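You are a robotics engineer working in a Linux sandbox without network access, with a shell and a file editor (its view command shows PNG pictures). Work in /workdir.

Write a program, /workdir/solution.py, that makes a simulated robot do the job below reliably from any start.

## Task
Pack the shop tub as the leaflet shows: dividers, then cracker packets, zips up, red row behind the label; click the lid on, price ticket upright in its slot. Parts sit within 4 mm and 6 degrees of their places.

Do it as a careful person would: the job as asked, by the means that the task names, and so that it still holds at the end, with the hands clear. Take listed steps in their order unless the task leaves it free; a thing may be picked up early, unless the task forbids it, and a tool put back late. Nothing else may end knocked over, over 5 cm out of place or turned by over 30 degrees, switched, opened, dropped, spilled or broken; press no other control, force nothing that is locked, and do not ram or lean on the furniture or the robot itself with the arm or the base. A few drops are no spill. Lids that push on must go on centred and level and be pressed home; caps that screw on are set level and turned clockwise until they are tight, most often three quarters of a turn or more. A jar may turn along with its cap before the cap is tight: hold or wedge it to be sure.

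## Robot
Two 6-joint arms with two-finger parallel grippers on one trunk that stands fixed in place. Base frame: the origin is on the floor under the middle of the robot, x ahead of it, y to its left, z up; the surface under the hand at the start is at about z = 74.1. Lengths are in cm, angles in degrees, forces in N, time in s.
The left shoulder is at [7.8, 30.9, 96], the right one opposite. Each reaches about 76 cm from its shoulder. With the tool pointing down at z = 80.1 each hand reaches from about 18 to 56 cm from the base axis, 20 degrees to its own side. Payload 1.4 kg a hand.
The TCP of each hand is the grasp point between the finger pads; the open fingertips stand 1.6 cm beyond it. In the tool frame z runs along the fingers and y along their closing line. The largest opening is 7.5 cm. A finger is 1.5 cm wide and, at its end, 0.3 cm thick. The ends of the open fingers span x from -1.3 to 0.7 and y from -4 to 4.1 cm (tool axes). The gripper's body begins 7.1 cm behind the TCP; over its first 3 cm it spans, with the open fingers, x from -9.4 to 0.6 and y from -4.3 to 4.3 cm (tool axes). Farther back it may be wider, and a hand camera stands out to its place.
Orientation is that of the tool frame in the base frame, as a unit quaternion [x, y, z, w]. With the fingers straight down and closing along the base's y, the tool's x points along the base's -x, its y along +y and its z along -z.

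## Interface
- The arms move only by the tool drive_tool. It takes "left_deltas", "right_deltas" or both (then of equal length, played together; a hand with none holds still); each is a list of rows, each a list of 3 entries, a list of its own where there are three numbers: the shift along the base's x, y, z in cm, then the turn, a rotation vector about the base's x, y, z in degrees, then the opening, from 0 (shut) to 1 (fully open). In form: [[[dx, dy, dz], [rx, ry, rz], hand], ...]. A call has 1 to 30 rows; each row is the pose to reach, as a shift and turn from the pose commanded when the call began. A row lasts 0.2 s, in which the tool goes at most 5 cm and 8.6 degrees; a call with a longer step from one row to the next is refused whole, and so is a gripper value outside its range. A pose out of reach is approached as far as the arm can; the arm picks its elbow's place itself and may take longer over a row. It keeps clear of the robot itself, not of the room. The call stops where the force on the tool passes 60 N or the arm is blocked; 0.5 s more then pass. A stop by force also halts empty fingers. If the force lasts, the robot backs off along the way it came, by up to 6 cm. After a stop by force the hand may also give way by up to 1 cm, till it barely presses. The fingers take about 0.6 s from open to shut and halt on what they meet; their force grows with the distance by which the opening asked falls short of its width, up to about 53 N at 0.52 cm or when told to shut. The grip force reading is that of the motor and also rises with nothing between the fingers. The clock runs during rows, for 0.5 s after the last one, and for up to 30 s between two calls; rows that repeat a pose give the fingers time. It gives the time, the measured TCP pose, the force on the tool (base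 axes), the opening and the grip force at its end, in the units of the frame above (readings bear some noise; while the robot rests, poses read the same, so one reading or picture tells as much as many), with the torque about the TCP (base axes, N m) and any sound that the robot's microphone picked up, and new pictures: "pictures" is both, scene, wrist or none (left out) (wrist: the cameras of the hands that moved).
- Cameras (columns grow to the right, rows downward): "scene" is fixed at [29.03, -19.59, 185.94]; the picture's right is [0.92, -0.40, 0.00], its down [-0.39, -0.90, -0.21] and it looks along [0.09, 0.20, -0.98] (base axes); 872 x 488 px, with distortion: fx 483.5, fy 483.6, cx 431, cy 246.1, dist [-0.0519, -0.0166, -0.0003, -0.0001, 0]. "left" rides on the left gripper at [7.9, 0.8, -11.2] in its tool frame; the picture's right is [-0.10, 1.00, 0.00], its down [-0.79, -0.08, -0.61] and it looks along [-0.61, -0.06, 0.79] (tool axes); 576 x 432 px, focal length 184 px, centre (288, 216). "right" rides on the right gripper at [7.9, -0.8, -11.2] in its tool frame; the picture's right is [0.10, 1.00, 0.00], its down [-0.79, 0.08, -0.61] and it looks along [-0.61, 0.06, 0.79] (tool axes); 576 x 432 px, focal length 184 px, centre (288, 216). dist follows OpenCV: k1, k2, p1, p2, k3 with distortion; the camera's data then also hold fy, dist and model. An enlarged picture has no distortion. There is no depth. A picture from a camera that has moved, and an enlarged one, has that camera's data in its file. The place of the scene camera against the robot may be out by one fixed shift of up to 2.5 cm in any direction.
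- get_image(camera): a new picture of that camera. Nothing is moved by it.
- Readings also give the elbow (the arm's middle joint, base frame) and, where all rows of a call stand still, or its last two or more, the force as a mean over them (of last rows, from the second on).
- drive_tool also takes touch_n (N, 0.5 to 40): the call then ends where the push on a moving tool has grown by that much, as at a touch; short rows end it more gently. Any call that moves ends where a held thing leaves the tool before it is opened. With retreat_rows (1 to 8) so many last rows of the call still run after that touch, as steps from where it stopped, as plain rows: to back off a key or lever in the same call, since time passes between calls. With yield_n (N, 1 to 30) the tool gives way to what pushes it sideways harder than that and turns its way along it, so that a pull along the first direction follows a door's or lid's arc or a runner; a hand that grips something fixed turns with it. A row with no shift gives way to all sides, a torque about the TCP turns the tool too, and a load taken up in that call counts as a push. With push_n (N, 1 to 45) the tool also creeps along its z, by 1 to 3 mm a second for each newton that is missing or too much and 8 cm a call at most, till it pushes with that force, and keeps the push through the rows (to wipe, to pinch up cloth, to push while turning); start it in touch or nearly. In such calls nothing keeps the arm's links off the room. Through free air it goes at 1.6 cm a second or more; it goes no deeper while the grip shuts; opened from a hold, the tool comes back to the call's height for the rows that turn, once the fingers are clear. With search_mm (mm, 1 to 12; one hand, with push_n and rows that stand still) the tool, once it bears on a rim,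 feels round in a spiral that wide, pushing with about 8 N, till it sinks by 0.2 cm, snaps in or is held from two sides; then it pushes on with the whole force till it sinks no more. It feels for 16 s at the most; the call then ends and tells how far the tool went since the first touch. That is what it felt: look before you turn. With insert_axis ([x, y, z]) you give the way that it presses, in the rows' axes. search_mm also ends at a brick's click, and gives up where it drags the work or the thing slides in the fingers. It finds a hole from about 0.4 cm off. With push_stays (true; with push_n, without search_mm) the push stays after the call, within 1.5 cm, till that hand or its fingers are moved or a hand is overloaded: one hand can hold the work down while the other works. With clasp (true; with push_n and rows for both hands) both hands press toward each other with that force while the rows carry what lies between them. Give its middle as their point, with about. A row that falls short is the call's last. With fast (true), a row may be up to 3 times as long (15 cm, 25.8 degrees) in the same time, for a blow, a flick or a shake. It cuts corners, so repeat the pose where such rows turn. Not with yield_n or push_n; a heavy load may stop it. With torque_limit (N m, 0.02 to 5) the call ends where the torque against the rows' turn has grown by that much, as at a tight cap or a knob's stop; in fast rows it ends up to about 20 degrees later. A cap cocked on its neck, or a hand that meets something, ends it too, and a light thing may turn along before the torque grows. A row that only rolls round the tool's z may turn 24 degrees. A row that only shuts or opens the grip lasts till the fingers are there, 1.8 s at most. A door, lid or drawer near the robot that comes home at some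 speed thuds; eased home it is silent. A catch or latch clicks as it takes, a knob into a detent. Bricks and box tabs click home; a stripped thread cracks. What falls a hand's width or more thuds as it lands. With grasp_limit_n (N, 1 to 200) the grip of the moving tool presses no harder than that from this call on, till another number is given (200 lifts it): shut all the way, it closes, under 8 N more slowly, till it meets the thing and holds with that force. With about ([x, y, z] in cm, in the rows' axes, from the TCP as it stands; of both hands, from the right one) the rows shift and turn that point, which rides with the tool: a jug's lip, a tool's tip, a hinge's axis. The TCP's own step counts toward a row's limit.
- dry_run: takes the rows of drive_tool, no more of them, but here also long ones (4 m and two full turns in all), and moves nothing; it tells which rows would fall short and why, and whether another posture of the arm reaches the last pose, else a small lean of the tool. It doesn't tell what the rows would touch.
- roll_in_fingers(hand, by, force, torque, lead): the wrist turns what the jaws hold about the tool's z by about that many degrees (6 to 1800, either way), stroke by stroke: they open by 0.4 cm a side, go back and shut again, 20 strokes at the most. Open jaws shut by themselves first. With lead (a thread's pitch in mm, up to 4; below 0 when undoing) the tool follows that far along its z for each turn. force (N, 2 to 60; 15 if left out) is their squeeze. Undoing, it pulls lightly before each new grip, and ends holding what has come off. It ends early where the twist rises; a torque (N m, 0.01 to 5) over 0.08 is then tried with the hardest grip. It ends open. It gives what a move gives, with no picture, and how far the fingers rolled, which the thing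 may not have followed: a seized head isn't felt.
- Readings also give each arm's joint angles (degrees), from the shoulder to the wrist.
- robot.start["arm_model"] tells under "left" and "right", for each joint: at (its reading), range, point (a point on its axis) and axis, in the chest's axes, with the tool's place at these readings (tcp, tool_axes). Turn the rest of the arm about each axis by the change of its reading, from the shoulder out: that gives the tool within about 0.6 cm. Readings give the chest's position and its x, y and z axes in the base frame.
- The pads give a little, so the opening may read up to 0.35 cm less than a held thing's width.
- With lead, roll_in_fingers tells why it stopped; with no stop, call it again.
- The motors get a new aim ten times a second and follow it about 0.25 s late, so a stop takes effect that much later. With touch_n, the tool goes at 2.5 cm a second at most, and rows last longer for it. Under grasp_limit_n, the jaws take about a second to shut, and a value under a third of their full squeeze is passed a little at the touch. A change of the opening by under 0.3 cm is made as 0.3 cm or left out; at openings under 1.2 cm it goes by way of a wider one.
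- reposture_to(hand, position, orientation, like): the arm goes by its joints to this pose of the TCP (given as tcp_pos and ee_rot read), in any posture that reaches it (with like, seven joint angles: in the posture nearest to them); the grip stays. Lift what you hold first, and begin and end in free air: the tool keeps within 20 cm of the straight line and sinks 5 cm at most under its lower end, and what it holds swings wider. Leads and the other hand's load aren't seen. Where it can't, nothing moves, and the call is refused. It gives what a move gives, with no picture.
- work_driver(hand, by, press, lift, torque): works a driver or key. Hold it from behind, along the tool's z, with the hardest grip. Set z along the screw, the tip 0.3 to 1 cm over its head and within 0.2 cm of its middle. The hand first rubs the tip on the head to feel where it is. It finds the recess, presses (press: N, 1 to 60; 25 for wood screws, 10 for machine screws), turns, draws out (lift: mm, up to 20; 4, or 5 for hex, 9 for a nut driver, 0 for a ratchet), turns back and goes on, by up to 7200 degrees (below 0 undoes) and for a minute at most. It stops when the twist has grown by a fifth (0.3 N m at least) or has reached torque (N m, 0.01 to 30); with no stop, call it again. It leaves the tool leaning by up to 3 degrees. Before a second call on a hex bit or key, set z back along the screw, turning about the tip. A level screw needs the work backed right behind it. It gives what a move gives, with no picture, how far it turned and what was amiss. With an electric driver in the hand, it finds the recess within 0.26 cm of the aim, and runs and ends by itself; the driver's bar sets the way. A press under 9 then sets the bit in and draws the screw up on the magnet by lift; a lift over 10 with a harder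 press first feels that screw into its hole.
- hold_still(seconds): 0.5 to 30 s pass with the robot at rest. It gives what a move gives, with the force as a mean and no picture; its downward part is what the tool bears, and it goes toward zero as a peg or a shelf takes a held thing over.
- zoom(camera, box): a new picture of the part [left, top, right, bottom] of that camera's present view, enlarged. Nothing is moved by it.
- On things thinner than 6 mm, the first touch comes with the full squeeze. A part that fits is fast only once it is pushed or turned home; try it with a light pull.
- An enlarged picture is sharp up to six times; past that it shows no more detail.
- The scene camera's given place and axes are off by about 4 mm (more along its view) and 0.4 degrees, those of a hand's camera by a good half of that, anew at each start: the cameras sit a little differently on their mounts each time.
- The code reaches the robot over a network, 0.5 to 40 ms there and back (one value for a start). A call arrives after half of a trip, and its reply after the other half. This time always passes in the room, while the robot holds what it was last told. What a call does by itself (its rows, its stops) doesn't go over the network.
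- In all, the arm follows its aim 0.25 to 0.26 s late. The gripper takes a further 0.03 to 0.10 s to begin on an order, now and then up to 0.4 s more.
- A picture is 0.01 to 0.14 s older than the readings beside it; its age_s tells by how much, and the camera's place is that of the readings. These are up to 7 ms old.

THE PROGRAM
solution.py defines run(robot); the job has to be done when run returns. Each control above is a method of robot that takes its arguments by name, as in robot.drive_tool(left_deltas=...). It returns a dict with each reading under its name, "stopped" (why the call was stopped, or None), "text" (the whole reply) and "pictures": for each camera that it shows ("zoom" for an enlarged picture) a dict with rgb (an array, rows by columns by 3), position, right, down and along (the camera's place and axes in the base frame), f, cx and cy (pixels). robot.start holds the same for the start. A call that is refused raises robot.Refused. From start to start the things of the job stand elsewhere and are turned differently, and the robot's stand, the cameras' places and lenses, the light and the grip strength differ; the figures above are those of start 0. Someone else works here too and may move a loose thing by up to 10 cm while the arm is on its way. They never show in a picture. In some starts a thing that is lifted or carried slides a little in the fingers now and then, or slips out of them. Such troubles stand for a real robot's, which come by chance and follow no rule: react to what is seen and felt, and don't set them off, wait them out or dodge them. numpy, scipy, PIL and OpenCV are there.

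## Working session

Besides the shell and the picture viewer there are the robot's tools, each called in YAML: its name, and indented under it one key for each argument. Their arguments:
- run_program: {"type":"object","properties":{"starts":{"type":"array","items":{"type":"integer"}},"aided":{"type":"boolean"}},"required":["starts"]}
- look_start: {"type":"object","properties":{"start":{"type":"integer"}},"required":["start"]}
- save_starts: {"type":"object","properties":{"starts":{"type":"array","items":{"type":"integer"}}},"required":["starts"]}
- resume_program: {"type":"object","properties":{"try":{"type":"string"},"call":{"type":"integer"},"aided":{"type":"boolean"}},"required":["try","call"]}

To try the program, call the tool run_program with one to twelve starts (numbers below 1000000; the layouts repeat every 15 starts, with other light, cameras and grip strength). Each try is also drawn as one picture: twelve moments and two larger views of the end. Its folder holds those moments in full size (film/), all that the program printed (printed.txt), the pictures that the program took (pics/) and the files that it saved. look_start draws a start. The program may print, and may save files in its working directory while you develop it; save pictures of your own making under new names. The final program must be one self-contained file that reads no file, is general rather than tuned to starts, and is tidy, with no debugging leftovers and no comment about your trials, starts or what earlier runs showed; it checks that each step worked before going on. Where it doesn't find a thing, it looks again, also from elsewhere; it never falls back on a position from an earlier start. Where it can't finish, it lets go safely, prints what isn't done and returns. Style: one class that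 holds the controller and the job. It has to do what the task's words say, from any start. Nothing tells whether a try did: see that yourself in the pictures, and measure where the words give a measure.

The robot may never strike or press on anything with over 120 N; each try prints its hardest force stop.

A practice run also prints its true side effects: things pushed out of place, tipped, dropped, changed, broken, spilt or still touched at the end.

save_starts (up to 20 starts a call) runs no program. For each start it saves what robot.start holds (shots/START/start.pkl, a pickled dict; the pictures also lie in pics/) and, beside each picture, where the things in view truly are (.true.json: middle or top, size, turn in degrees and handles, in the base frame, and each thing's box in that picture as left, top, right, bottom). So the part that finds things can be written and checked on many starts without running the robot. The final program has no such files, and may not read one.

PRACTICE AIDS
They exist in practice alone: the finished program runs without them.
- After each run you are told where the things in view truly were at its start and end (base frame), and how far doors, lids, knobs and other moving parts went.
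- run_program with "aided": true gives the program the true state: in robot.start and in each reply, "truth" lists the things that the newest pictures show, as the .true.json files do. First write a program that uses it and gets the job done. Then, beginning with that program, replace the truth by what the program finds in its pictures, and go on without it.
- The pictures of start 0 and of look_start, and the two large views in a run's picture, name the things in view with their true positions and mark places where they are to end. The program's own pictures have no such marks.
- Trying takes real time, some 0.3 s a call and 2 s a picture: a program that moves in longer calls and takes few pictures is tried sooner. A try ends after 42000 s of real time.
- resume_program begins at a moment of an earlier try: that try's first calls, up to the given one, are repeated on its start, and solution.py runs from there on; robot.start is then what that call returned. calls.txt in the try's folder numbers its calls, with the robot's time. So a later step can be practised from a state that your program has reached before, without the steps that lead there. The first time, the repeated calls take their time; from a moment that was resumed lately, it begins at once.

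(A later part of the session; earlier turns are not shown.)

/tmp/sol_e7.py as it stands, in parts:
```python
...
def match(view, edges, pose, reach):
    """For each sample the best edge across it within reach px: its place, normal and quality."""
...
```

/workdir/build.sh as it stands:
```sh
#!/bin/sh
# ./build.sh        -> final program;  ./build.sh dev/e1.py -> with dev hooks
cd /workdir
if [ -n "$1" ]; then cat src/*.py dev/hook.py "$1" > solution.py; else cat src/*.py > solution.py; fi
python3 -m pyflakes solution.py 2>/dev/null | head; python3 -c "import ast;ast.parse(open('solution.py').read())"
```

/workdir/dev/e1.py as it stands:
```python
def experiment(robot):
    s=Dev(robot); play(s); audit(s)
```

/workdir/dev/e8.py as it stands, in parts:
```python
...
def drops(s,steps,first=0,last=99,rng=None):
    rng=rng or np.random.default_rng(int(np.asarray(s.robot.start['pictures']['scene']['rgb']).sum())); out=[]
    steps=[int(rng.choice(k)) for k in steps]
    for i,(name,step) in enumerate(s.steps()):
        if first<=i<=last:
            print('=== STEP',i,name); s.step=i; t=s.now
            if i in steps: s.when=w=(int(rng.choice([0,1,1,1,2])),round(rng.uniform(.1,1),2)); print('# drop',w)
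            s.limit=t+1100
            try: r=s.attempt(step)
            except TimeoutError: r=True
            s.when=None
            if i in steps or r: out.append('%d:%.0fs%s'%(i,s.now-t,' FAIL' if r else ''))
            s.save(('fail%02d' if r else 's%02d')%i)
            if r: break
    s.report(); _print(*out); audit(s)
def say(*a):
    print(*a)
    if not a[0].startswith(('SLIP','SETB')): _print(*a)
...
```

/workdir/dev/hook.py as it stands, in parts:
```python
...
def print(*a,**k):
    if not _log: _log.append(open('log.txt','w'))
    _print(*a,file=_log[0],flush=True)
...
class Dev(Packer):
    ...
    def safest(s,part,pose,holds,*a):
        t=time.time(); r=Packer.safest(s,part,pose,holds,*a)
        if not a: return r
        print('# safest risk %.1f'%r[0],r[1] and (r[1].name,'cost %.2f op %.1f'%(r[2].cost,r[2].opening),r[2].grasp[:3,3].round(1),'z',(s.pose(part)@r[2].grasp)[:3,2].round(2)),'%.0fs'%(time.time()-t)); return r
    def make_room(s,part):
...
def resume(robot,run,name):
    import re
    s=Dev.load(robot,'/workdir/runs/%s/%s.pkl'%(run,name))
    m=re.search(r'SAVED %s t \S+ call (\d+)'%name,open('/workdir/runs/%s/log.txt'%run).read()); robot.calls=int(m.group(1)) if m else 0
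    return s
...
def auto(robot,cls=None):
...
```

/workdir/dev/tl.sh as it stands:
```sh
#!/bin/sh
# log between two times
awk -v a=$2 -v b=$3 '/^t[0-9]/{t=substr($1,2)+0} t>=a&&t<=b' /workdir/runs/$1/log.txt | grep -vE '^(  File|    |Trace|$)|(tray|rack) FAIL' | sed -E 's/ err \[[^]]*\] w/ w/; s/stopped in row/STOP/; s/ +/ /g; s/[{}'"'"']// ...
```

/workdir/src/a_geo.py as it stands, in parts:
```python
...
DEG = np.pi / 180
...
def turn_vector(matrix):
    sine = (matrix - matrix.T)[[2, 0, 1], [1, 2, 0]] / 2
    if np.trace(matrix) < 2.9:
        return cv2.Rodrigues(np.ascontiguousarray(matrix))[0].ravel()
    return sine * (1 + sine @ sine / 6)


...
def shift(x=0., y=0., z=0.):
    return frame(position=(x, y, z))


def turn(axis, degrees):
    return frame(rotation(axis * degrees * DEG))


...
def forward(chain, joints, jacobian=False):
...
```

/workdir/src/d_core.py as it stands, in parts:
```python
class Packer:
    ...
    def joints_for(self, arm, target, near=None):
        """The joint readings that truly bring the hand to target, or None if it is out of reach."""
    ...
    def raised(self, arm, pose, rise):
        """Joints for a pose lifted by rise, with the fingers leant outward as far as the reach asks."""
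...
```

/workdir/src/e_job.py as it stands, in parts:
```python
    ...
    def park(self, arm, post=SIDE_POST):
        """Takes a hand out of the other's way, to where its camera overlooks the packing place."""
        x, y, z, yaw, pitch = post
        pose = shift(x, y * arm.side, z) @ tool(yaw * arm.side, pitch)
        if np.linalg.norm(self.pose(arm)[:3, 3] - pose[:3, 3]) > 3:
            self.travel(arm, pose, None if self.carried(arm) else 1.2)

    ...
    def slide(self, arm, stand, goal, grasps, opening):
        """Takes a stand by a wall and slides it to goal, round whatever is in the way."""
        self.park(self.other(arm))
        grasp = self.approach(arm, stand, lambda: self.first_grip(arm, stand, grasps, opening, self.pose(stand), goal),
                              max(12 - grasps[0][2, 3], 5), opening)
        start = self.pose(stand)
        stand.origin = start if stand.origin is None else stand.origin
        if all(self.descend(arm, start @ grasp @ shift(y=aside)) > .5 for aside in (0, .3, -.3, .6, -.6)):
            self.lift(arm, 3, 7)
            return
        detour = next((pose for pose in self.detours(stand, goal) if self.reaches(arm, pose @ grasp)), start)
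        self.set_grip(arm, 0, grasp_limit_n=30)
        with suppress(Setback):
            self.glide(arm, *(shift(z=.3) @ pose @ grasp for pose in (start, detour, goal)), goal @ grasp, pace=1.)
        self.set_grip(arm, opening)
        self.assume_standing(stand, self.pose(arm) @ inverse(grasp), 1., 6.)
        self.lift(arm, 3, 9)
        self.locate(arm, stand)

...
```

run_program:
  starts: [176,177,178,179,180,181]
  aided: true

```text
start 176: the program ran to its end; ended at 1461 s after 735 calls; force stops 0; side effects: none; picture: runs/132_start176/film.png
truly, at the start (base frame, cm): shop tub middle [54.2, 1.6, 77.8], turned -74.0 degrees; red cracker packet middle [50.9, -23.7, 77.8], turned -105.0 degrees; red cracker packet middle [61.6, -19.6, 77.8], turned -105.0 degrees; red cracker packet middle [44.8, -28.9, 77.8], turned -105.0 degrees; orange cracker packet middle [48.1, -16.1, 77.8], turned -105.0 degrees; orange cracker packet middle [58.3, -32.4, 77.8], turned -105.0 degrees; orange cracker packet middle [55.4, -24.9, 77.8], turned -105.0 degrees; green cracker packet middle [57.1, -18.5, 77.8], turned -105.0 degrees; green cracker packet middle [46.4, -22.5, 77.8], turned -105.0 degrees; green cracker packet middle [53.8, -31.3, 77.8], turned -105.0 degrees; white cracker packet middle [60.0, -26.0, 77.8], turned -105.0 degrees; white cracker packet middle [52.6, -17.3, 77.8], turned -105.0 degrees; white cracker packet middle [49.3, -30.1, 77.8], turned -105.0 degrees; short divider middle [36.8, 26.3, 76.3], turned -71.0 degrees; short divider middle [39.1, 27.0, 76.3], turned -71.0 degrees; long divider middle [41.4, 27.8, 76.3], turned -71.0 degrees
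truly, at the end (base frame, cm): shop tub middle [37.5, -0.5, 77.8], turned -89.0 degrees; red cracker packet middle [33.3, -0.8, 77.6], turned -87.0 degrees; red cracker packet middle [33.1, 5.3, 77.6], turned -89.0 degrees; red cracker packet middle [33.4, -6.6, 77.6], turned -89.0 degrees; orange cracker packet middle [36.3, -6.5, 77.6], turned -89.0 degrees; orange cracker packet middle [35.8, 5.7, 77.6], turned -89.0 degrees; orange cracker packet middle [36.2, -0.5, 77.6], turned -89.0 degrees; green cracker packet middle [39.0, -0.6, 77.6], turned -89.0 degrees; green cracker packet middle [39.1, -6.3, 77.6], turned -89.0 degrees; green cracker packet middle [38.9, 5.5, 77.6], turned 92.0 degrees; white cracker packet middle [41.6, 5.3, 77.6], turned -92.0 degrees; white cracker packet middle [41.8, -6.2, 77.6], turned -88.0 degrees; white cracker packet middle [41.8, -0.5, 77.6], turned -89.0 degrees; short divider middle [37.7, -3.5, 76.1], turned 1.0 degrees; short divider middle [37.4, 2.5, 76.1], turned 1.0 degrees; long divider middle [40.4, -0.4, 76.1], turned -88.0 degrees
8:163s 10:176s 12:108s 13:142s 15:190s 18:105s
AUDIT pac12 0.34 y3 t0; div3 0.20 y1 t1;
real 2181 s

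start 177: the program ran to its end; ended at 792 s after 416 calls; force stops 0; side effects: none; picture: runs/132_start177/film.png
truly, at the start (base frame, cm): shop tub middle [52.6, 11.1, 79.6], turned -80.0 degrees; red cracker packet middle [53.4, -13.6, 79.6], turned -93.0 degrees; red cracker packet middle [63.2, -7.2, 79.6], turned -93.0 degrees; red cracker packet middle [48.3, -20.1, 79.6], turned -93.0 degrees; orange cracker packet middle [48.9, -6.6, 79.6], turned -93.0 degrees; orange cracker packet middle [62.6, -20.7, 79.6], turned -93.0 degrees; orange cracker packet middle [58.1, -13.8, 79.6], turned -93.0 degrees; green cracker packet middle [58.4, -7.0, 79.6], turned -93.0 degrees; green cracker packet middle [48.6, -13.3, 79.6], turned -93.0 degrees; green cracker packet middle [57.8, -20.5, 79.6], turned -93.0 degrees; white cracker packet middle [62.9, -14.0, 79.6], turned -93.0 degrees; white cracker packet middle [53.7, -6.8, 79.6], turned -93.0 degrees; white cracker packet middle [53.1, -20.3, 79.6], turned -93.0 degrees; short divider middle [38.2, 48.9, 78.1], turned -87.0 degrees; short divider middle [40.7, 49.1, 78.1], turned -87.0 degrees; long divider middle [43.2, 49.2, 78.1], turned -87.0 degrees
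truly, at the end (base frame, cm): shop tub middle [36.3, -0.9, 79.6], turned -90.0 degrees; red cracker packet middle [32.1, -0.9, 79.4], turned -90.0 degrees; red cracker packet middle [32.0, 5.3, 79.4], turned -90.0 degrees; red cracker packet middle [31.8, -6.9, 79.4], turned -90.0 degrees; orange cracker packet middle [34.4, -26.4, 75.9], turned 117.0 degrees; orange cracker packet middle [56.2, -27.2, 79.6], turned -82.0 degrees; orange cracker packet middle [50.5, -21.2, 79.6], turned -82.0 degrees; green cracker packet middle [49.5, -14.6, 79.6], turned -82.0 degrees; green cracker packet middle [41.1, -22.6, 79.6], turned -82.0 degrees; green cracker packet middle [51.5, -27.9, 79.6], turned -82.0 degrees; white cracker packet middle [55.2, -20.5, 79.6], turned -82.0 degrees; white cracker packet middle [44.8, -15.3, 79.6], turned -82.0 degrees; white cracker packet middle [46.8, -28.6, 79.6], turned -82.0 degrees; short divider middle [36.3, -3.9, 77.9], turned 180.0 degrees; short divider middle [36.3, 2.2, 77.9], turned 180.0 degrees; long divider middle [39.1, -0.8, 77.9], turned 90.0 degrees
7:114s 10:239s FAIL
AUDIT pac12 29.90 y27 t90; div3 0.18 y0 t2;
real 1260 s

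start 178: the program ran to its end; ended at 2519 s after 1135 calls; force stops 0; side effects: none; picture: runs/132_start178/film.png
truly, at the start (base frame, cm): shop tub middle [51.0, 13.4, 78.6], turned -70.0 degrees; red cracker packet middle [52.2, -12.2, 78.6], turned -95.0 degrees; red cracker packet middle [62.2, -6.4, 78.6], turned -95.0 degrees; red cracker packet middle [46.8, -18.4, 78.6], turned -95.0 degrees; orange cracker packet middle [48.1, -5.1, 78.6], turned -95.0 degrees; orange cracker packet middle [60.9, -19.7, 78.6], turned -95.0 degrees; orange cracker packet middle [56.9, -12.6, 78.6], turned -95.0 degrees; green cracker packet middle [57.5, -6.0, 78.6], turned -95.0 degrees; green cracker packet middle [47.5, -11.7, 78.6], turned -95.0 degrees; green cracker packet middle [56.2, -19.3, 78.6], turned -95.0 degrees; white cracker packet middle [61.6, -13.1, 78.6], turned -95.0 degrees; white cracker packet middle [52.8, -5.5, 78.6], turned -95.0 degrees; white cracker packet middle [51.5, -18.8, 78.6], turned -95.0 degrees; short divider middle [39.7, 33.7, 77.0], turned -65.0 degrees; short divider middle [41.9, 34.7, 77.0], turned -65.0 degrees; long divider middle [44.1, 35.8, 77.0], turned -65.0 degrees
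truly, at the end (base frame, cm): shop tub middle [36.9, 1.0, 78.6], turned -89.0 degrees; red cracker packet middle [32.6, 0.9, 78.4], turned -89.0 degrees; red cracker packet middle [32.7, 7.0, 78.4], turned -89.0 degrees; red cracker packet middle [32.8, -5.2, 78.4], turned -89.0 degrees; orange cracker packet middle [35.5, -5.1, 78.4], turned -90.0 degrees; orange cracker packet middle [35.4, 6.8, 78.4], turned 91.0 degrees; orange cracker packet middle [35.4, 0.9, 78.4], turned -89.0 degrees; green cracker packet middle [51.1, -13.3, 78.6], turned -83.0 degrees; green cracker packet middle [32.3, -17.6, 74.8], turned 67.0 degrees; green cracker packet middle [53.2, -26.5, 78.6], turned -82.0 degrees; white cracker packet middle [57.0, -19.2, 78.6], turned -82.0 degrees; white cracker packet middle [46.3, -13.8, 78.6], turned -82.0 degrees; white cracker packet middle [48.6, -27.1, 78.6], turned -82.0 degrees; short divider middle [37.0, -2.1, 76.8], turned 1.0 degrees; short divider middle [36.9, 4.0, 76.8], turned 1.0 degrees; long divider middle [39.7, 1.0, 76.8], turned -89.0 degrees
7:193s 9:532s 12:200s 13:1209s FAIL
AUDIT pac12 26.80 y24 t90; div3 0.17 y0 t1;
real 3460 s

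start 179: the program ran to its end; ended at 3437 s after 1601 calls; force stops 0; side effects: none; picture: runs/132_start179/film.png
truly, at the start (base frame, cm): shop tub middle [56.4, -9.2, 78.4], turned -86.0 degrees; red cracker packet middle [49.9, -40.4, 78.4], turned -99.0 degrees; red cracker packet middle [60.3, -35.2, 78.4], turned -99.0 degrees; red cracker packet middle [44.1, -46.3, 78.4], turned -99.0 degrees; orange cracker packet middle [46.3, -33.0, 78.4], turned -99.0 degrees; orange cracker packet middle [58.2, -48.6, 78.4], turned -99.0 degrees; orange cracker packet middle [54.6, -41.2, 78.4], turned -99.0 degrees; green cracker packet middle [55.6, -34.5, 78.4], turned -99.0 degrees; green cracker packet middle [45.2, -39.7, 78.4], turned -99.0 degrees; green cracker packet middle [53.5, -47.8, 78.4], turned -99.0 degrees; white cracker packet middle [59.3, -41.9, 78.4], turned -99.0 degrees; white cracker packet middle [51.0, -33.8, 78.4], turned -99.0 degrees; white cracker packet middle [48.8, -47.1, 78.4], turned -99.0 degrees; short divider middle [43.4, 23.3, 76.9], turned -79.0 degrees; short divider middle [45.8, 23.7, 76.9], turned -79.0 degrees; long divider middle [48.3, 24.2, 76.9], turned -79.0 degrees
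truly, at the end (base frame, cm): shop tub middle [35.5, 0.0, 78.4], turned -90.0 degrees; red cracker packet middle [31.0, -0.1, 78.3], turned -90.0 degrees; red cracker packet middle [31.3, 6.0, 78.3], turned -89.0 degrees; red cracker packet middle [31.2, -6.2, 78.3], turned -89.0 degrees; orange cracker packet middle [34.2, -6.2, 78.3], turned -92.0 degrees; orange cracker packet middle [34.0, 6.0, 78.3], turned -90.0 degrees; orange cracker packet middle [33.8, -0.2, 78.3], turned -91.0 degrees; green cracker packet middle [36.8, 0.0, 78.3], turned -90.0 degrees; green cracker packet middle [37.1, -6.1, 78.3], turned 91.0 degrees; green cracker packet middle [36.9, 5.9, 78.3], turned -90.0 degrees; white cracker packet middle [39.7, 6.1, 78.3], turned -89.0 degrees; white cracker packet middle [39.9, -6.0, 78.3], turned -89.0 degrees; white cracker packet middle [39.8, 0.1, 78.3], turned -89.0 degrees; short divider middle [35.5, -3.0, 76.7], turned 0.0 degrees; short divider middle [35.5, 3.1, 76.7], turned 0.0 degrees; long divider middle [38.3, 0.1, 76.7], turned -90.0 degrees
8:186s 9:223s 11:108s 13:1040s 15:337s 18:372s
AUDIT pac12 0.38 y2 t11; div3 0.18 y0 t0;
real 4613 s

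start 180: the program ran to its end; ended at 3181 s after 1440 calls; force stops 0; side effects: none; picture: runs/132_start180/film.png
truly, at the start (base frame, cm): shop tub middle [52.2, 3.5, 78.8], turned -78.0 degrees; red cracker packet middle [49.8, -26.6, 78.8], turned -62.0 degrees; red cracker packet middle [55.0, -16.4, 78.8], turned -62.0 degrees; red cracker packet middle [48.8, -34.6, 78.8], turned -62.0 degrees; orange cracker packet middle [42.7, -22.9, 78.8], turned -62.0 degrees; orange cracker packet middle [61.1, -28.1, 78.8], turned -62.0 degrees; orange cracker packet middle [53.9, -24.4, 78.8], turned -62.0 degrees; green cracker packet middle [50.9, -18.6, 78.8], turned -62.0 degrees; green cracker packet middle [45.7, -28.7, 78.8], turned -62.0 degrees; green cracker packet middle [57.0, -30.3, 78.8], turned -62.0 degrees; white cracker packet middle [58.0, -22.3, 78.8], turned -62.0 degrees; white cracker packet middle [46.8, -20.8, 78.8], turned -62.0 degrees; white cracker packet middle [52.9, -32.4, 78.8], turned -62.0 degrees; short divider middle [42.7, 33.9, 77.2], turned -127.0 degrees; short divider middle [44.6, 32.5, 77.2], turned -127.0 degrees; long divider middle [46.5, 31.0, 77.2], turned -127.0 degrees
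truly, at the end (base frame, cm): shop tub middle [38.6, -0.3, 78.8], turned -90.0 degrees; red cracker packet middle [34.4, -0.3, 78.6], turned 91.0 degrees; red cracker packet middle [34.5, 5.5, 78.6], turned -90.0 degrees; red cracker packet middle [34.6, -6.3, 78.6], turned -89.0 degrees; orange cracker packet middle [37.3, -6.3, 78.6], turned 90.0 degrees; orange cracker packet middle [37.2, 5.4, 78.6], turned 90.0 degrees; orange cracker packet middle [37.2, -0.3, 78.6], turned -90.0 degrees; green cracker packet middle [39.9, -0.4, 78.6], turned -90.0 degrees; green cracker packet middle [40.0, -6.3, 78.6], turned 90.0 degrees; green cracker packet middle [39.9, 5.6, 78.6], turned 90.0 degrees; white cracker packet middle [42.9, 5.7, 78.6], turned 91.0 degrees; white cracker packet middle [42.8, -6.2, 78.6], turned 90.0 degrees; white cracker packet middle [42.8, -0.3, 78.6], turned 90.0 degrees; short divider middle [38.7, -3.4, 77.0], turned -180.0 degrees; short divider middle [38.6, 2.6, 77.0], turned -180.0 degrees; long divider middle [41.5, -0.4, 77.0], turned 90.0 degrees
7:658s 10:415s 12:165s 13:190s 16:556s 18:506s
AUDIT pac12 0.27 y1 t0; div3 0.22 y0 t0;
real 4351 s

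start 181: the program ran to its end; ended at 3214 s after 1513 calls; force stops 0; side effects: none; picture: runs/132_start181/film.png
truly, at the start (base frame, cm): shop tub middle [57.2, 0.9, 78.8], turned -120.0 degrees; red cracker packet middle [51.0, -24.9, 78.8], turned -131.0 degrees; red cracker packet middle [62.4, -26.0, 78.8], turned -131.0 degrees; red cracker packet middle [43.1, -26.9, 78.8], turned -131.0 degrees; orange cracker packet middle [51.8, -16.8, 78.8], turned -131.0 degrees; orange cracker packet middle [53.7, -36.0, 78.8], turned -131.0 degrees; orange cracker packet middle [54.5, -28.0, 78.8], turned -131.0 degrees; green cracker packet middle [58.9, -22.9, 78.8], turned -131.0 degrees; green cracker packet middle [47.5, -21.9, 78.8], turned -131.0 degrees; green cracker packet middle [50.2, -33.0, 78.8], turned -131.0 degrees; white cracker packet middle [58.1, -31.0, 78.8], turned -131.0 degrees; white cracker packet middle [55.3, -19.9, 78.8], turned -131.0 degrees; white cracker packet middle [46.7, -29.9, 78.8], turned -131.0 degrees; short divider middle [49.8, 27.1, 77.3], turned -83.0 degrees; short divider middle [52.3, 27.4, 77.3], turned -83.0 degrees; long divider middle [54.7, 27.7, 77.3], turned -83.0 degrees
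truly, at the end (base frame, cm): shop tub middle [35.6, -0.8, 78.8], turned -91.0 degrees; red cracker packet middle [31.2, -0.8, 78.6], turned -91.0 degrees; red cracker packet middle [31.4, 5.3, 78.6], turned -91.0 degrees; red cracker packet middle [31.3, -6.6, 78.6], turned -91.0 degrees; orange cracker packet middle [34.2, -6.7, 78.6], turned -91.0 degrees; orange cracker packet middle [34.3, 5.1, 78.6], turned -91.0 degrees; orange cracker packet middle [34.2, -0.8, 78.6], turned -91.0 degrees; green cracker packet middle [37.0, -0.9, 78.6], turned -91.0 degrees; green cracker packet middle [37.0, -6.7, 78.6], turned -91.0 degrees; green cracker packet middle [37.1, 4.9, 78.6], turned -91.0 degrees; white cracker packet middle [58.1, -31.0, 78.8], turned -131.0 degrees; white cracker packet middle [39.6, -6.9, 78.6], turned -90.0 degrees; white cracker packet middle [30.9, -16.8, 75.1], turned -107.0 degrees; short divider middle [35.6, -3.8, 77.1], turned -1.0 degrees; short divider middle [35.7, 2.2, 77.1], turned -1.0 degrees; long divider middle [38.5, -0.9, 77.1], turned -91.0 degrees
7:769s 9:190s 12:175s 14:326s 16:165s 17:1114s FAIL
AUDIT pac12 31.38 y40 t90; div3 0.14 y0 t0;
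real 4425 s
```

```bash
cd /workdir && cat > dev/rd.py <<'E'
"""compact recovery digest: rd.py run step"""
import sys,re
run=sys.argv[1]; want=sys.argv[2:]; step=None; made=''; t=''
def c(s): return re.sub(r'\[ ','[',re.sub(r' +',' ',re.sub(r"array|[(){}',]|(red|green|white|orange) packet|thud",'',s))).strip()
for l in open('/workdir/runs/%s/log.txt'%run):
    if l.startswith('=== STEP'):
        step=l.split()[2]
        if step in want: print('\n==',run,step,end=' ')
    if step not in want: continue
    if re.match(r't\d',l): t=l.split()[0]
    if l.startswith('# made'):
        if 'M 0.' in l and float(l.split(' M ')[1].split()[0])<.8: print('weak',c(l.split(' v ')[1].split(' flip')[0]),end='; ')
        made=c(l.split(' v ')[1].split(' flip')[0])
    if l.startswith('# truth'): print('\n'+t,'v'+made,'e'+c(l[12:].split('yaw')[0]),end='; ')
    if l.startswith('# safest'): print(c(l[9:]).rsplit(' ',1)[0],end='; ')
    if l.startswith('# make_room True'): print('ROOM',end='; ')
    if 'grasp_limit' in l and ': 200' not in l and ': 30' not in l: print(c('w '+l.split(' w ')[1].split(' F')[0]),end='; ')
    if l.startswith('SLIP'): print('LOSE',t,end='; ')
    if l.startswith('SETB'): print(t,c(l)[16:],end='; ')
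print()
E
python3 dev/rd.py 132_start177 10; python3 dev/rd.py 132_start178 13; python3 dev/rd.py 132_start181 17
```

```text
== 132_start177 10 w 0.07 g 35.7; LOSE t561.6; weak 139 [43.5 2.7 82.7] yaw 132 tilt 64 M 0.17; 
t640.3 v139 [43.5 2.7 82.7] yaw 132 tilt 64 M 0.17 e[-132.7 26.7 3.1]; t640.3 Setback"a place is out of the right arms reach"; weak 150 [43.8 -1. 82.2] yaw -118 tilt 53 M 0.18; 
t716.1 v150 [43.8 -1. 82.2] yaw -118 tilt 53 M 0.18 e[-132.7 26.6 3.1]; t716.1 Setback"a place is out of the right arms reach"; weak 161 [43.6 -1. 82.5] yaw 73 tilt 43 M 0.17; 
t790.4 v161 [43.6 -1. 82.5] yaw 73 tilt 43 M 0.17 e[-132.6 26.6 3.1]; t790.4 Setback"a place is out of the right arms reach"; 

== 132_start178 13 w 0.07 g 57.4; LOSE t1321.9; 
t1428.8 v268 [41.8 -14.3 79. ] yaw -84 tilt 60 M 1.70 e[-0.1 0.1 -0. ]; risk 0.0 right cost 2.00 op 2.8 [2.4 0. 2.3] z [-0.05 0.49 -0.87]; w 1.76 g 4.4; LOSE t1500.8; 
t1600.3 v287 [32.7 -18.8 76.7] yaw -149 tilt 90 M 1.58 e[-0.1 -0.1 -0. ]; risk 0.0 right cost 2.00 op 2.8 [2.4 0. 2.3] z [0.01 0.01 -1. ]; w 1.78 g 3.8; LOSE t1663.7; 
t1760.8 v306 [32.1 -18.1 76.6] yaw 36 tilt 90 M 1.56 e[-0.2 0.2 -0.1]; risk 0.0 right cost 2.00 op 2.8 [-2.4 0. 2.3] z [0.01 0. -1. ]; w 1.78 g 3.6; LOSE t1816.1; 
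t1910.8 v325 [34.3 -16.4 75. ] yaw -144 tilt 91 M 1.54 e[-0.2 0.2 0.1]; risk 0.0 right cost 2.45 op 6.4 [-0. 0.9 4. ] z [0.15 -0.21 -0.97]; w 5.03 g 2.4; LOSE t1963.1; 
t2058.7 v344 [32. -18.1 75. ] yaw -113 tilt 90 M 1.58 e[-0.3 0.2 0.1]; risk 0.5 right cost 0.90 op 2.0 [0. 1. 9.] z [0.83 -0.07 -0.55]; 
t2198.3 v363 [32. -18.1 75. ] yaw 66 tilt 90 M 1.46 e[-0.3 0.2 0.1]; risk 0.5 left cost 0.90 op 2.0 [0. -1. 9.] z [0.62 -0.56 -0.55]; 
t2340.1 v382 [32. -18.1 75. ] yaw 66 tilt 90 M 1.49 e[-0.3 0.2 0.1]; risk 0.5 right cost 0.90 op 2.0 [0. -1. 9.] z [0.83 -0.09 -0.55]; 
t2474.3 v401 [32. -18.1 75. ] yaw 66 tilt 90 M 1.56 e[-0.3 0.2 0.1]; risk 0.2 right cost 1.30 op 2.0 [0. -1.1 8.8] z [0.73 -0.04 -0.68]; t2519.2 Setbackthe has fallen and could not be picked up; t2519.2 TimeoutError; 

== 132_start181 17 w 0.05 g 60.4; LOSE t2110.3; 
t2203.7 v412 [41.9 -8.8 78.3] yaw 78 tilt 24 M 1.11 e[-0.1 -0.1 0.1]; risk 0.0 right cost 3.35 op 6.4 [-0.2 -0.5 4.7] z [-0.3 0.25 -0.92]; w 5.05 g 3.6; LOSE t2259.9; 
t2349.6 v431 [29.3 -16.8 75.2] yaw 73 tilt 90 M 1.59 e[-0.1 -0. -0.1]; risk 0.5 left cost 0.90 op 2.0 [0. -1. 9.] z [0.68 -0.48 -0.55]; 
t2493.2 v450 [29.2 -16.9 75.2] yaw 73 tilt 90 M 1.68 e[-0.1 -0.1 -0.1]; risk 0.5 right cost 0.90 op 2.0 [0. -1. 9.] z [0.83 0.01 -0.55]; 
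t2622.7 v469 [29.2 -16.9 75.2] yaw -107 tilt 90 M 1.65 e[-0.1 -0.1 -0.1]; risk 0.5 right cost 0.90 op 2.0 [0. 1. 9.] z [0.83 0.01 -0.55]; 
t2754.3 v488 [29.2 -17. 75.3] yaw -107 tilt 90 M 1.62 e[-0.1 -0.1 -0.1]; risk 0.5 left cost 0.90 op 2.0 [0. 1. 9.] z [0.68 -0.48 -0.55]; 
t2891.3 v507 [29.2 -17. 75.3] yaw -107 tilt 90 M 1.66 e[-0.1 -0.1 -0.1]; risk 0.2 left cost 1.30 op 2.0 [0. 1.1 8.8] z [0.58 -0.44 -0.68]; 
t3031.8 v526 [29.1 -17.1 75.2] yaw -107 tilt 90 M 1.71 e[-0.1 -0. -0.1]; risk 0.2 right cost 1.30 op 2.0 [0. 1.1 8.8] z [0.73 0.05 -0.68]; 
t3162.5 v545 [29.1 -17.1 75.2] yaw -106 tilt 90 M 1.65 e[-0. -0. -0.1]; risk 0.5 left cost 1.07 op 2.0 [0. 1. 9.] z [0.59 -0.62 -0.52]; t3213.7 Setbackthe has fallen and could not be picked up; t3213.7 TimeoutError; 
```

```bash
cd /workdir && f(){ sh dev/tl.sh $1 $2 $3 | grep -v "tub\|tray\|rack\|^#\|SAVED" | tail -n +2 | head -${4:-7} | cut -c1-120; echo; }; f 132_start178 2058.7 2125; f 132_start178 2198.3 2260; f 132_start181 2349.6 2420;  f 132_start181 2493.2 2560; grep -B14 -m1 "^SETB" runs/132_start177/log.txt | grep -v "^  File" | cut -c1-130; grep -n "^SLIP" runs/132_start177/log.txt
```

```text
 miss [14.37 -2.72 0.69 88.79 -18.6 -18.5 ] own [0. 0. 0. 0. 0. 0.]
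 miss [-14.37 2.72 0.69 23.98 114.47 114.1 ] own [0. 0. 0. 0. 0. 0.]
t2094.7 r [24.37 -15.93 85.15] w 1.79 g 0.1 F [0.4 1.3 -0.5] 
t2098.1 r [24.41 -16.07 84.88] w 1.79 g 0.1 F [-0.4 0. -0.1] touch_n: 10 
t2101.2 r [24.41 -15.96 84.89] w 1.79 g 0.0 F [-0.6 -0.7 -0.5] touch_n: 10 
t2103.9 r [24.43 -15.92 84.79] w 1.79 g 0.1 F [0. 0.7 0.8] touch_n: 8 
t2106.6 r [24.32 -15.99 95.81] w 2.06 g 1.6 F [0. -0.6 -0.1] 

 miss [14.47 -2.74 0.69 -24.66 -114.02 113.64] own [0. 0. 0. 0. 0. 0.]
 miss [-14.47 2.74 0.69 -88.7 19.19 -19.09] own [0. 0. 0. 0. 0. 0.]
t2233.1 r [27.99 -25.06 106.01] w 1.2 g 0.0 F [-0.7 -0.7 -0.4] 
t2238.4 l [25.92 -13.6 85.52] w 2.04 g 0.0 F [0.3 0.6 -0.7] 
t2239.6 l [25.87 -13.58 85.38] w 2.04 g 0.0 F [0.4 1. 0. ] touch_n: 10 
t2240.8 l [25.89 -13.59 85.37] w 2.04 g 0.0 F [0.6 1.3 0.3] touch_n: 10 
t2242.3 l [25.89 -13.59 85.37] w 2.04 g 0.0 F [0.3 0.9 0.6] touch_n: 8 

 miss [17.87 -5.03 0.67 -17.58 -118.8 117.97] own [0. 0. 0. 0. 0. 0.]
 miss [-17.87 5.03 0.67 -89.7 13.27 -12.98] own [0. 0. 0. 0. 0. 0.]
t2385.4 r [28.06 -25.09 106.21] w 1.19 g 0.0 F [-0.2 -1.2 -1.2] 
t2390.7 l [22.49 -13.31 85.44] w 2.05 g 0.1 F [0. 0.7 0.3] 
t2393.8 l [22.51 -13.12 85.16] w 2.05 g 0.0 F [-0.2 0. 0.9] touch_n: 10 
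t2396.0 l [22.51 -13.13 85.16] w 2.05 g 0.0 F [-0.5 -0.3 0.7] touch_n: 10 
t2398.0 l [22.52 -13.13 85.15] w 2.05 g 0.0 F [-0.5 0.5 0.5] touch_n: 8 

 miss [17.87 -5.1 0.67 -17.61 -118.78 117.93] own [0. 0. 0. 0. 0. 0.]
 miss [-17.87 5.1 0.67 -89.71 13.3 -13.02] own [0. 0. 0. 0. 0. 0.]
t2528.0 r [21.93 -16.93 84.29] w 2.0 g 0.0 F [-0.1 -0.2 0.2] 
t2529.7 r [21.95 -17.01 84.31] w 2.0 g 0.1 F [-0.5 -0.3 -0.4] touch_n: 10 
t2531.0 r [21.95 -17. 84.31] w 2.0 g 0.0 F [-1.4 1. -0.3] touch_n: 10 
t2532.8 r [21.95 -17. 84.3 ] w 2.0 g 0.0 F [-0.1 -0.9 0.1] touch_n: 8 
t2534.9 r [22.18 -16.67 94.78] w 2.0 g 0.0 F [0.4 -0.2 -1.1] 

         ~~~~~~~~^^^^^^^^
    Packer.hunt(s,part); s.save('hunted%d'%s.robot.calls)
    ~~~~~~~~~~~^^^^^^^^
    found = self.make_out(self.look_round(arm, part, middle, extent, distance), part, middle, extent)
                          ~~~~~~~~~~~~~~~^^^^^^^^^^^^^^^^^^^^^^^^^^^^^^^^^^^^^
    self.glide(arm, shift(*-aside * self.outward(arm, self.pose(arm))) @ self.pose(arm), pace=1.2)
    ~~~~~~~~~~^^^^^^^^^^^^^^^^^^^^^^^^^^^^^^^^^^^^^^^^^^^^^^^^^^^^^^^^^^^^^^^^^^^^^^^^^^^^^^^^^^^^
    raise Setback('a place is out of the %s arm\'s reach' % arm.name)
<run_path>.Setback: a place is out of the right arm's reach

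SETBACK step 10 Setback("a place is out of the right arm's reach")
281:SLIP at step 7 red packet t 325.7 [ 32.61  -7.04  85.36 -89.65]
468:SLIP at step 10 orange packet t 564.0 [ 36.28  -8.53  88.66 -89.07]
```

```bash
cd /workdir && grep -h "^#TEXT" runs/132_*/log.txt | cut -c1-200 | sed -E 's/[0-9.]+/N/g' | sort | uniq -c | sort -rn | head -5; cat > /tmp/short.py <<'E'
import glob,re,numpy as np
for f in sorted(glob.glob('/workdir/runs/132*/log.txt')+glob.glob('/workdir/runs/093*/log.txt')+glob.glob('/workdir/runs/068*/log.txt')):
    last=-99
    for l in open(f):
        m=re.match(r't([\d.]+) (\w) \[([^]]*)\] err \[([^]]*)\]',l)
        if m and 'stopped' not in l and 'push_n' not in l:
            e=np.array(m.group(4).split(),float)
            if np.linalg.norm(e[:3])>1.5 or np.linalg.norm(e[3:])>5:
                if float(m.group(1))-last>20: print(f.split('/')[-2],m.group(1),m.group(2),np.array(m.group(3).split(),float).round(),e.round())
                last=float(m.group(1))
E
python3 /tmp/short.py | head -40
```

```text
     36 #TEXT left hand out of reach, approached as far as the arm can: row N (row N: the arm would meet the robot's body; short by N cm and N degrees)
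     30 #TEXT right hand out of reach, approached as far as the arm can: row N (row N: the arm would meet the robot's body; short by N cm and N degrees)
      7 #TEXT left hand out of reach, approached as far as the arm can: row N (row N: the arm would meet the other arm; short by N cm and N degrees)
      2 #TEXT right hand out of reach, approached as far as the arm can: row N (row N: the arm would meet the other arm; short by N cm and N degrees)
068_start138 1192.2 l [71. 34. 81.] [-1. -0. -2. -1.  4.  0.]
068_start139 1003.2 l [64. 32. 83.] [-1. -0. -1.  0.  4. -0.]
068_start143 987.6 l [72. 28. 81.] [-1.  0. -2. -1.  5. -0.]
068_start143 1008.0 l [65. 28. 83.] [-1.  0. -1.  0.  3. -0.]
068_start144 1133.0 r [ 48. -30.  83.] [ 2.  0.  0.  1. -4. -0.]
068_start144 1378.0 l [71. 22. 82.] [-1.  0. -2.  1.  4. -0.]
068_start150 1181.0 l [64. 35. 83.] [-1. -0. -1. -1.  4.  0.]
068_start151 954.5 l [64. 34. 83.] [-1. -0. -1.  0.  4. -0.]
068_start153 984.0 l [72. 35. 82.] [-1.  0. -1. -1.  3.  0.]
068_start153 1004.6 l [69. 34. 82.] [-1. -0. -2. -1.  4.  0.]
068_start156 909.1 l [64. 31. 83.] [-1. -0. -1.  0.  4. -0.]
068_start160 1480.7 l [48. 34. 77.] [ 2.  0.  0.  0. -4. -1.]
068_start160 1510.8 l [69. 36. 82.] [-1. -0. -2. -0.  4. -0.]
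093_start163 1010.7 l [61. 48. 83.] [-1. -0. -1. -1.  4. -0.]
093_start165 1280.4 l [73. 30. 82.] [-1. -0. -2. -1.  5.  0.]
093_start166 941.8 l [64. 35. 83.] [-1. -0. -1. -0.  4. -0.]
093_start168 1123.7 l [72. 34. 82.] [-1. -0. -2. -1.  4.  0.]
093_start169 993.2 l [64. 34. 83.] [-1. -0. -2. -1.  4.  0.]
093_start175 1153.3 l [51.  9. 81.] [-1.  1. -1.  2.  3.  1.]
093_start175 1596.8 l [69. 36. 82.] [-1. -0. -2. -0.  4. -0.]
132_start178 2098.1 r [ 24. -16.  85.] [ 0. -0.  7. -1. -0.  1.]
132_start178 2239.6 l [ 26. -14.  85.] [ 1.  1.  7.  0.  1. -1.]
132_start178 2375.8 r [ 24. -16.  85.] [ 0. -0.  7. -0. -0. -0.]
132_start178 2513.1 r [ 25. -16.  80.] [ 0. -0.  2. -0. -0.  0.]
132_start179 734.1 r [ 17. -13. 104.] [ 2. -1.  0.  2. -0. -4.]
132_start180 2972.5 l [ 24. -17.  84.] [-0. -0.  6.  0.  0. -1.]
132_start180 3134.7 r [ 28. -24. 106.] [ 13. -13.   2.   9.  -8. -34.]
132_start181 624.9 l [30. 31. 84.] [ 0. -0.  5. -1. -0. -0.]
132_start181 759.5 l [30. 31. 82.] [ 0. -0.  3. -0. -1. -0.]
132_start181 891.6 l [29. 31. 85.] [ 0. -0.  6. -2. -0. -0.]
132_start181 2393.8 l [ 23. -13.  85.] [ 1.  1.  7.  0.  0. -0.]
132_start181 2528.0 r [ 22. -17.  84.] [  1.  -1.  -1.   9.   7. -13.]
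132_start181 2657.1 r [ 22. -17.  84.] [  1.  -1.  -1.   8.   7. -12.]
132_start181 2793.6 l [ 22. -14.  85.] [ 0.  0.  7.  0.  0. -2.]
132_start181 2932.5 l [ 23. -14.  84.] [ 0.  0.  5.  0. -0. -0.]
132_start181 3066.1 r [ 22. -18.  85.] [  1.  -2.  -1.  11.  10. -19.]
132_start181 3207.6 l [ 22. -14.  85.] [ 0. -0.  7. -1.  0.  0.]
```

View /workdir/start0/pics/000_scene.png

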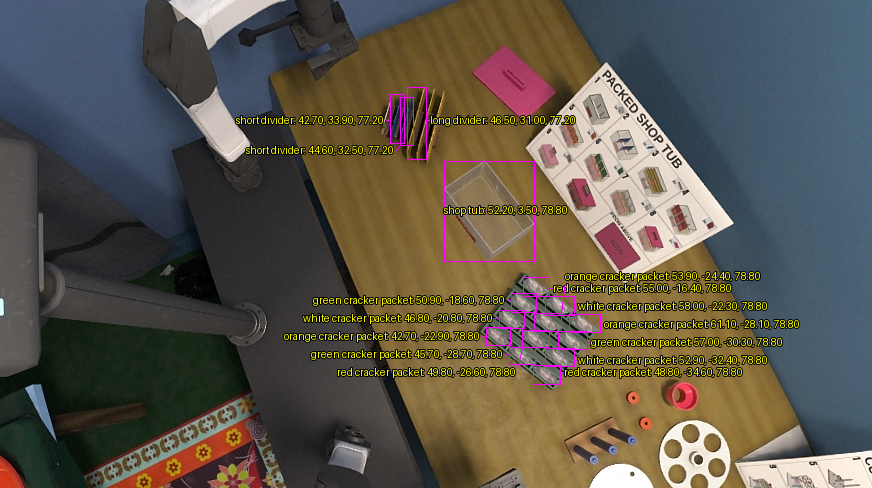

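```bash
cd /workdir && cat > dev/e9.py <<'E'
def experiment(robot):
    s=auto(robot); s.verbose=False
    for a in s.arms: s.park(a,(30,45,106,0,30))
    rng=np.random.default_rng(1); out=[]
    while len(out)<900:
        arm=s.arms[len(out)%2]; el=rng.uniform(30,75); az=rng.uniform(-180,180)
        T=shift(rng.uniform(18,42),rng.uniform(-45,45),rng.uniform(75.5,84))@turn(W,az)@turn(V,90+el)@turn(W,rng.uniform(0,360))
        j=s.joints_for(arm,T)
        if j is None: continue
        up=s.raised(arm,T,7); up=j if up is None else up
        rows=[]
        for q in [*np.linspace(arm.joints,up,16)[1:],*np.linspace(up,j,5)[1:]]:
            p=forward(arm.chain,q)@arm.rest; rows.append([(p[:3,3]-arm.reading[:3,3]).tolist(),(turn_vector(p[:3,:3]@arm.reading[:3,:3].T)/DEG).tolist(),.3])
        try: r=robot.dry_run(**{arm.name+'_deltas':rows})
        except robot.Refused as e: continue
        out.append((arm.name,T,j,r['text']))
    pickle.dump(out,open('dry.pkl','wb')); say(str(r.keys()))
E
./build.sh dev/e9.py; grep "SAVED s01" runs/132_start181/log.txt
```

```text
SAVED s01 t 100.3 call 58
```

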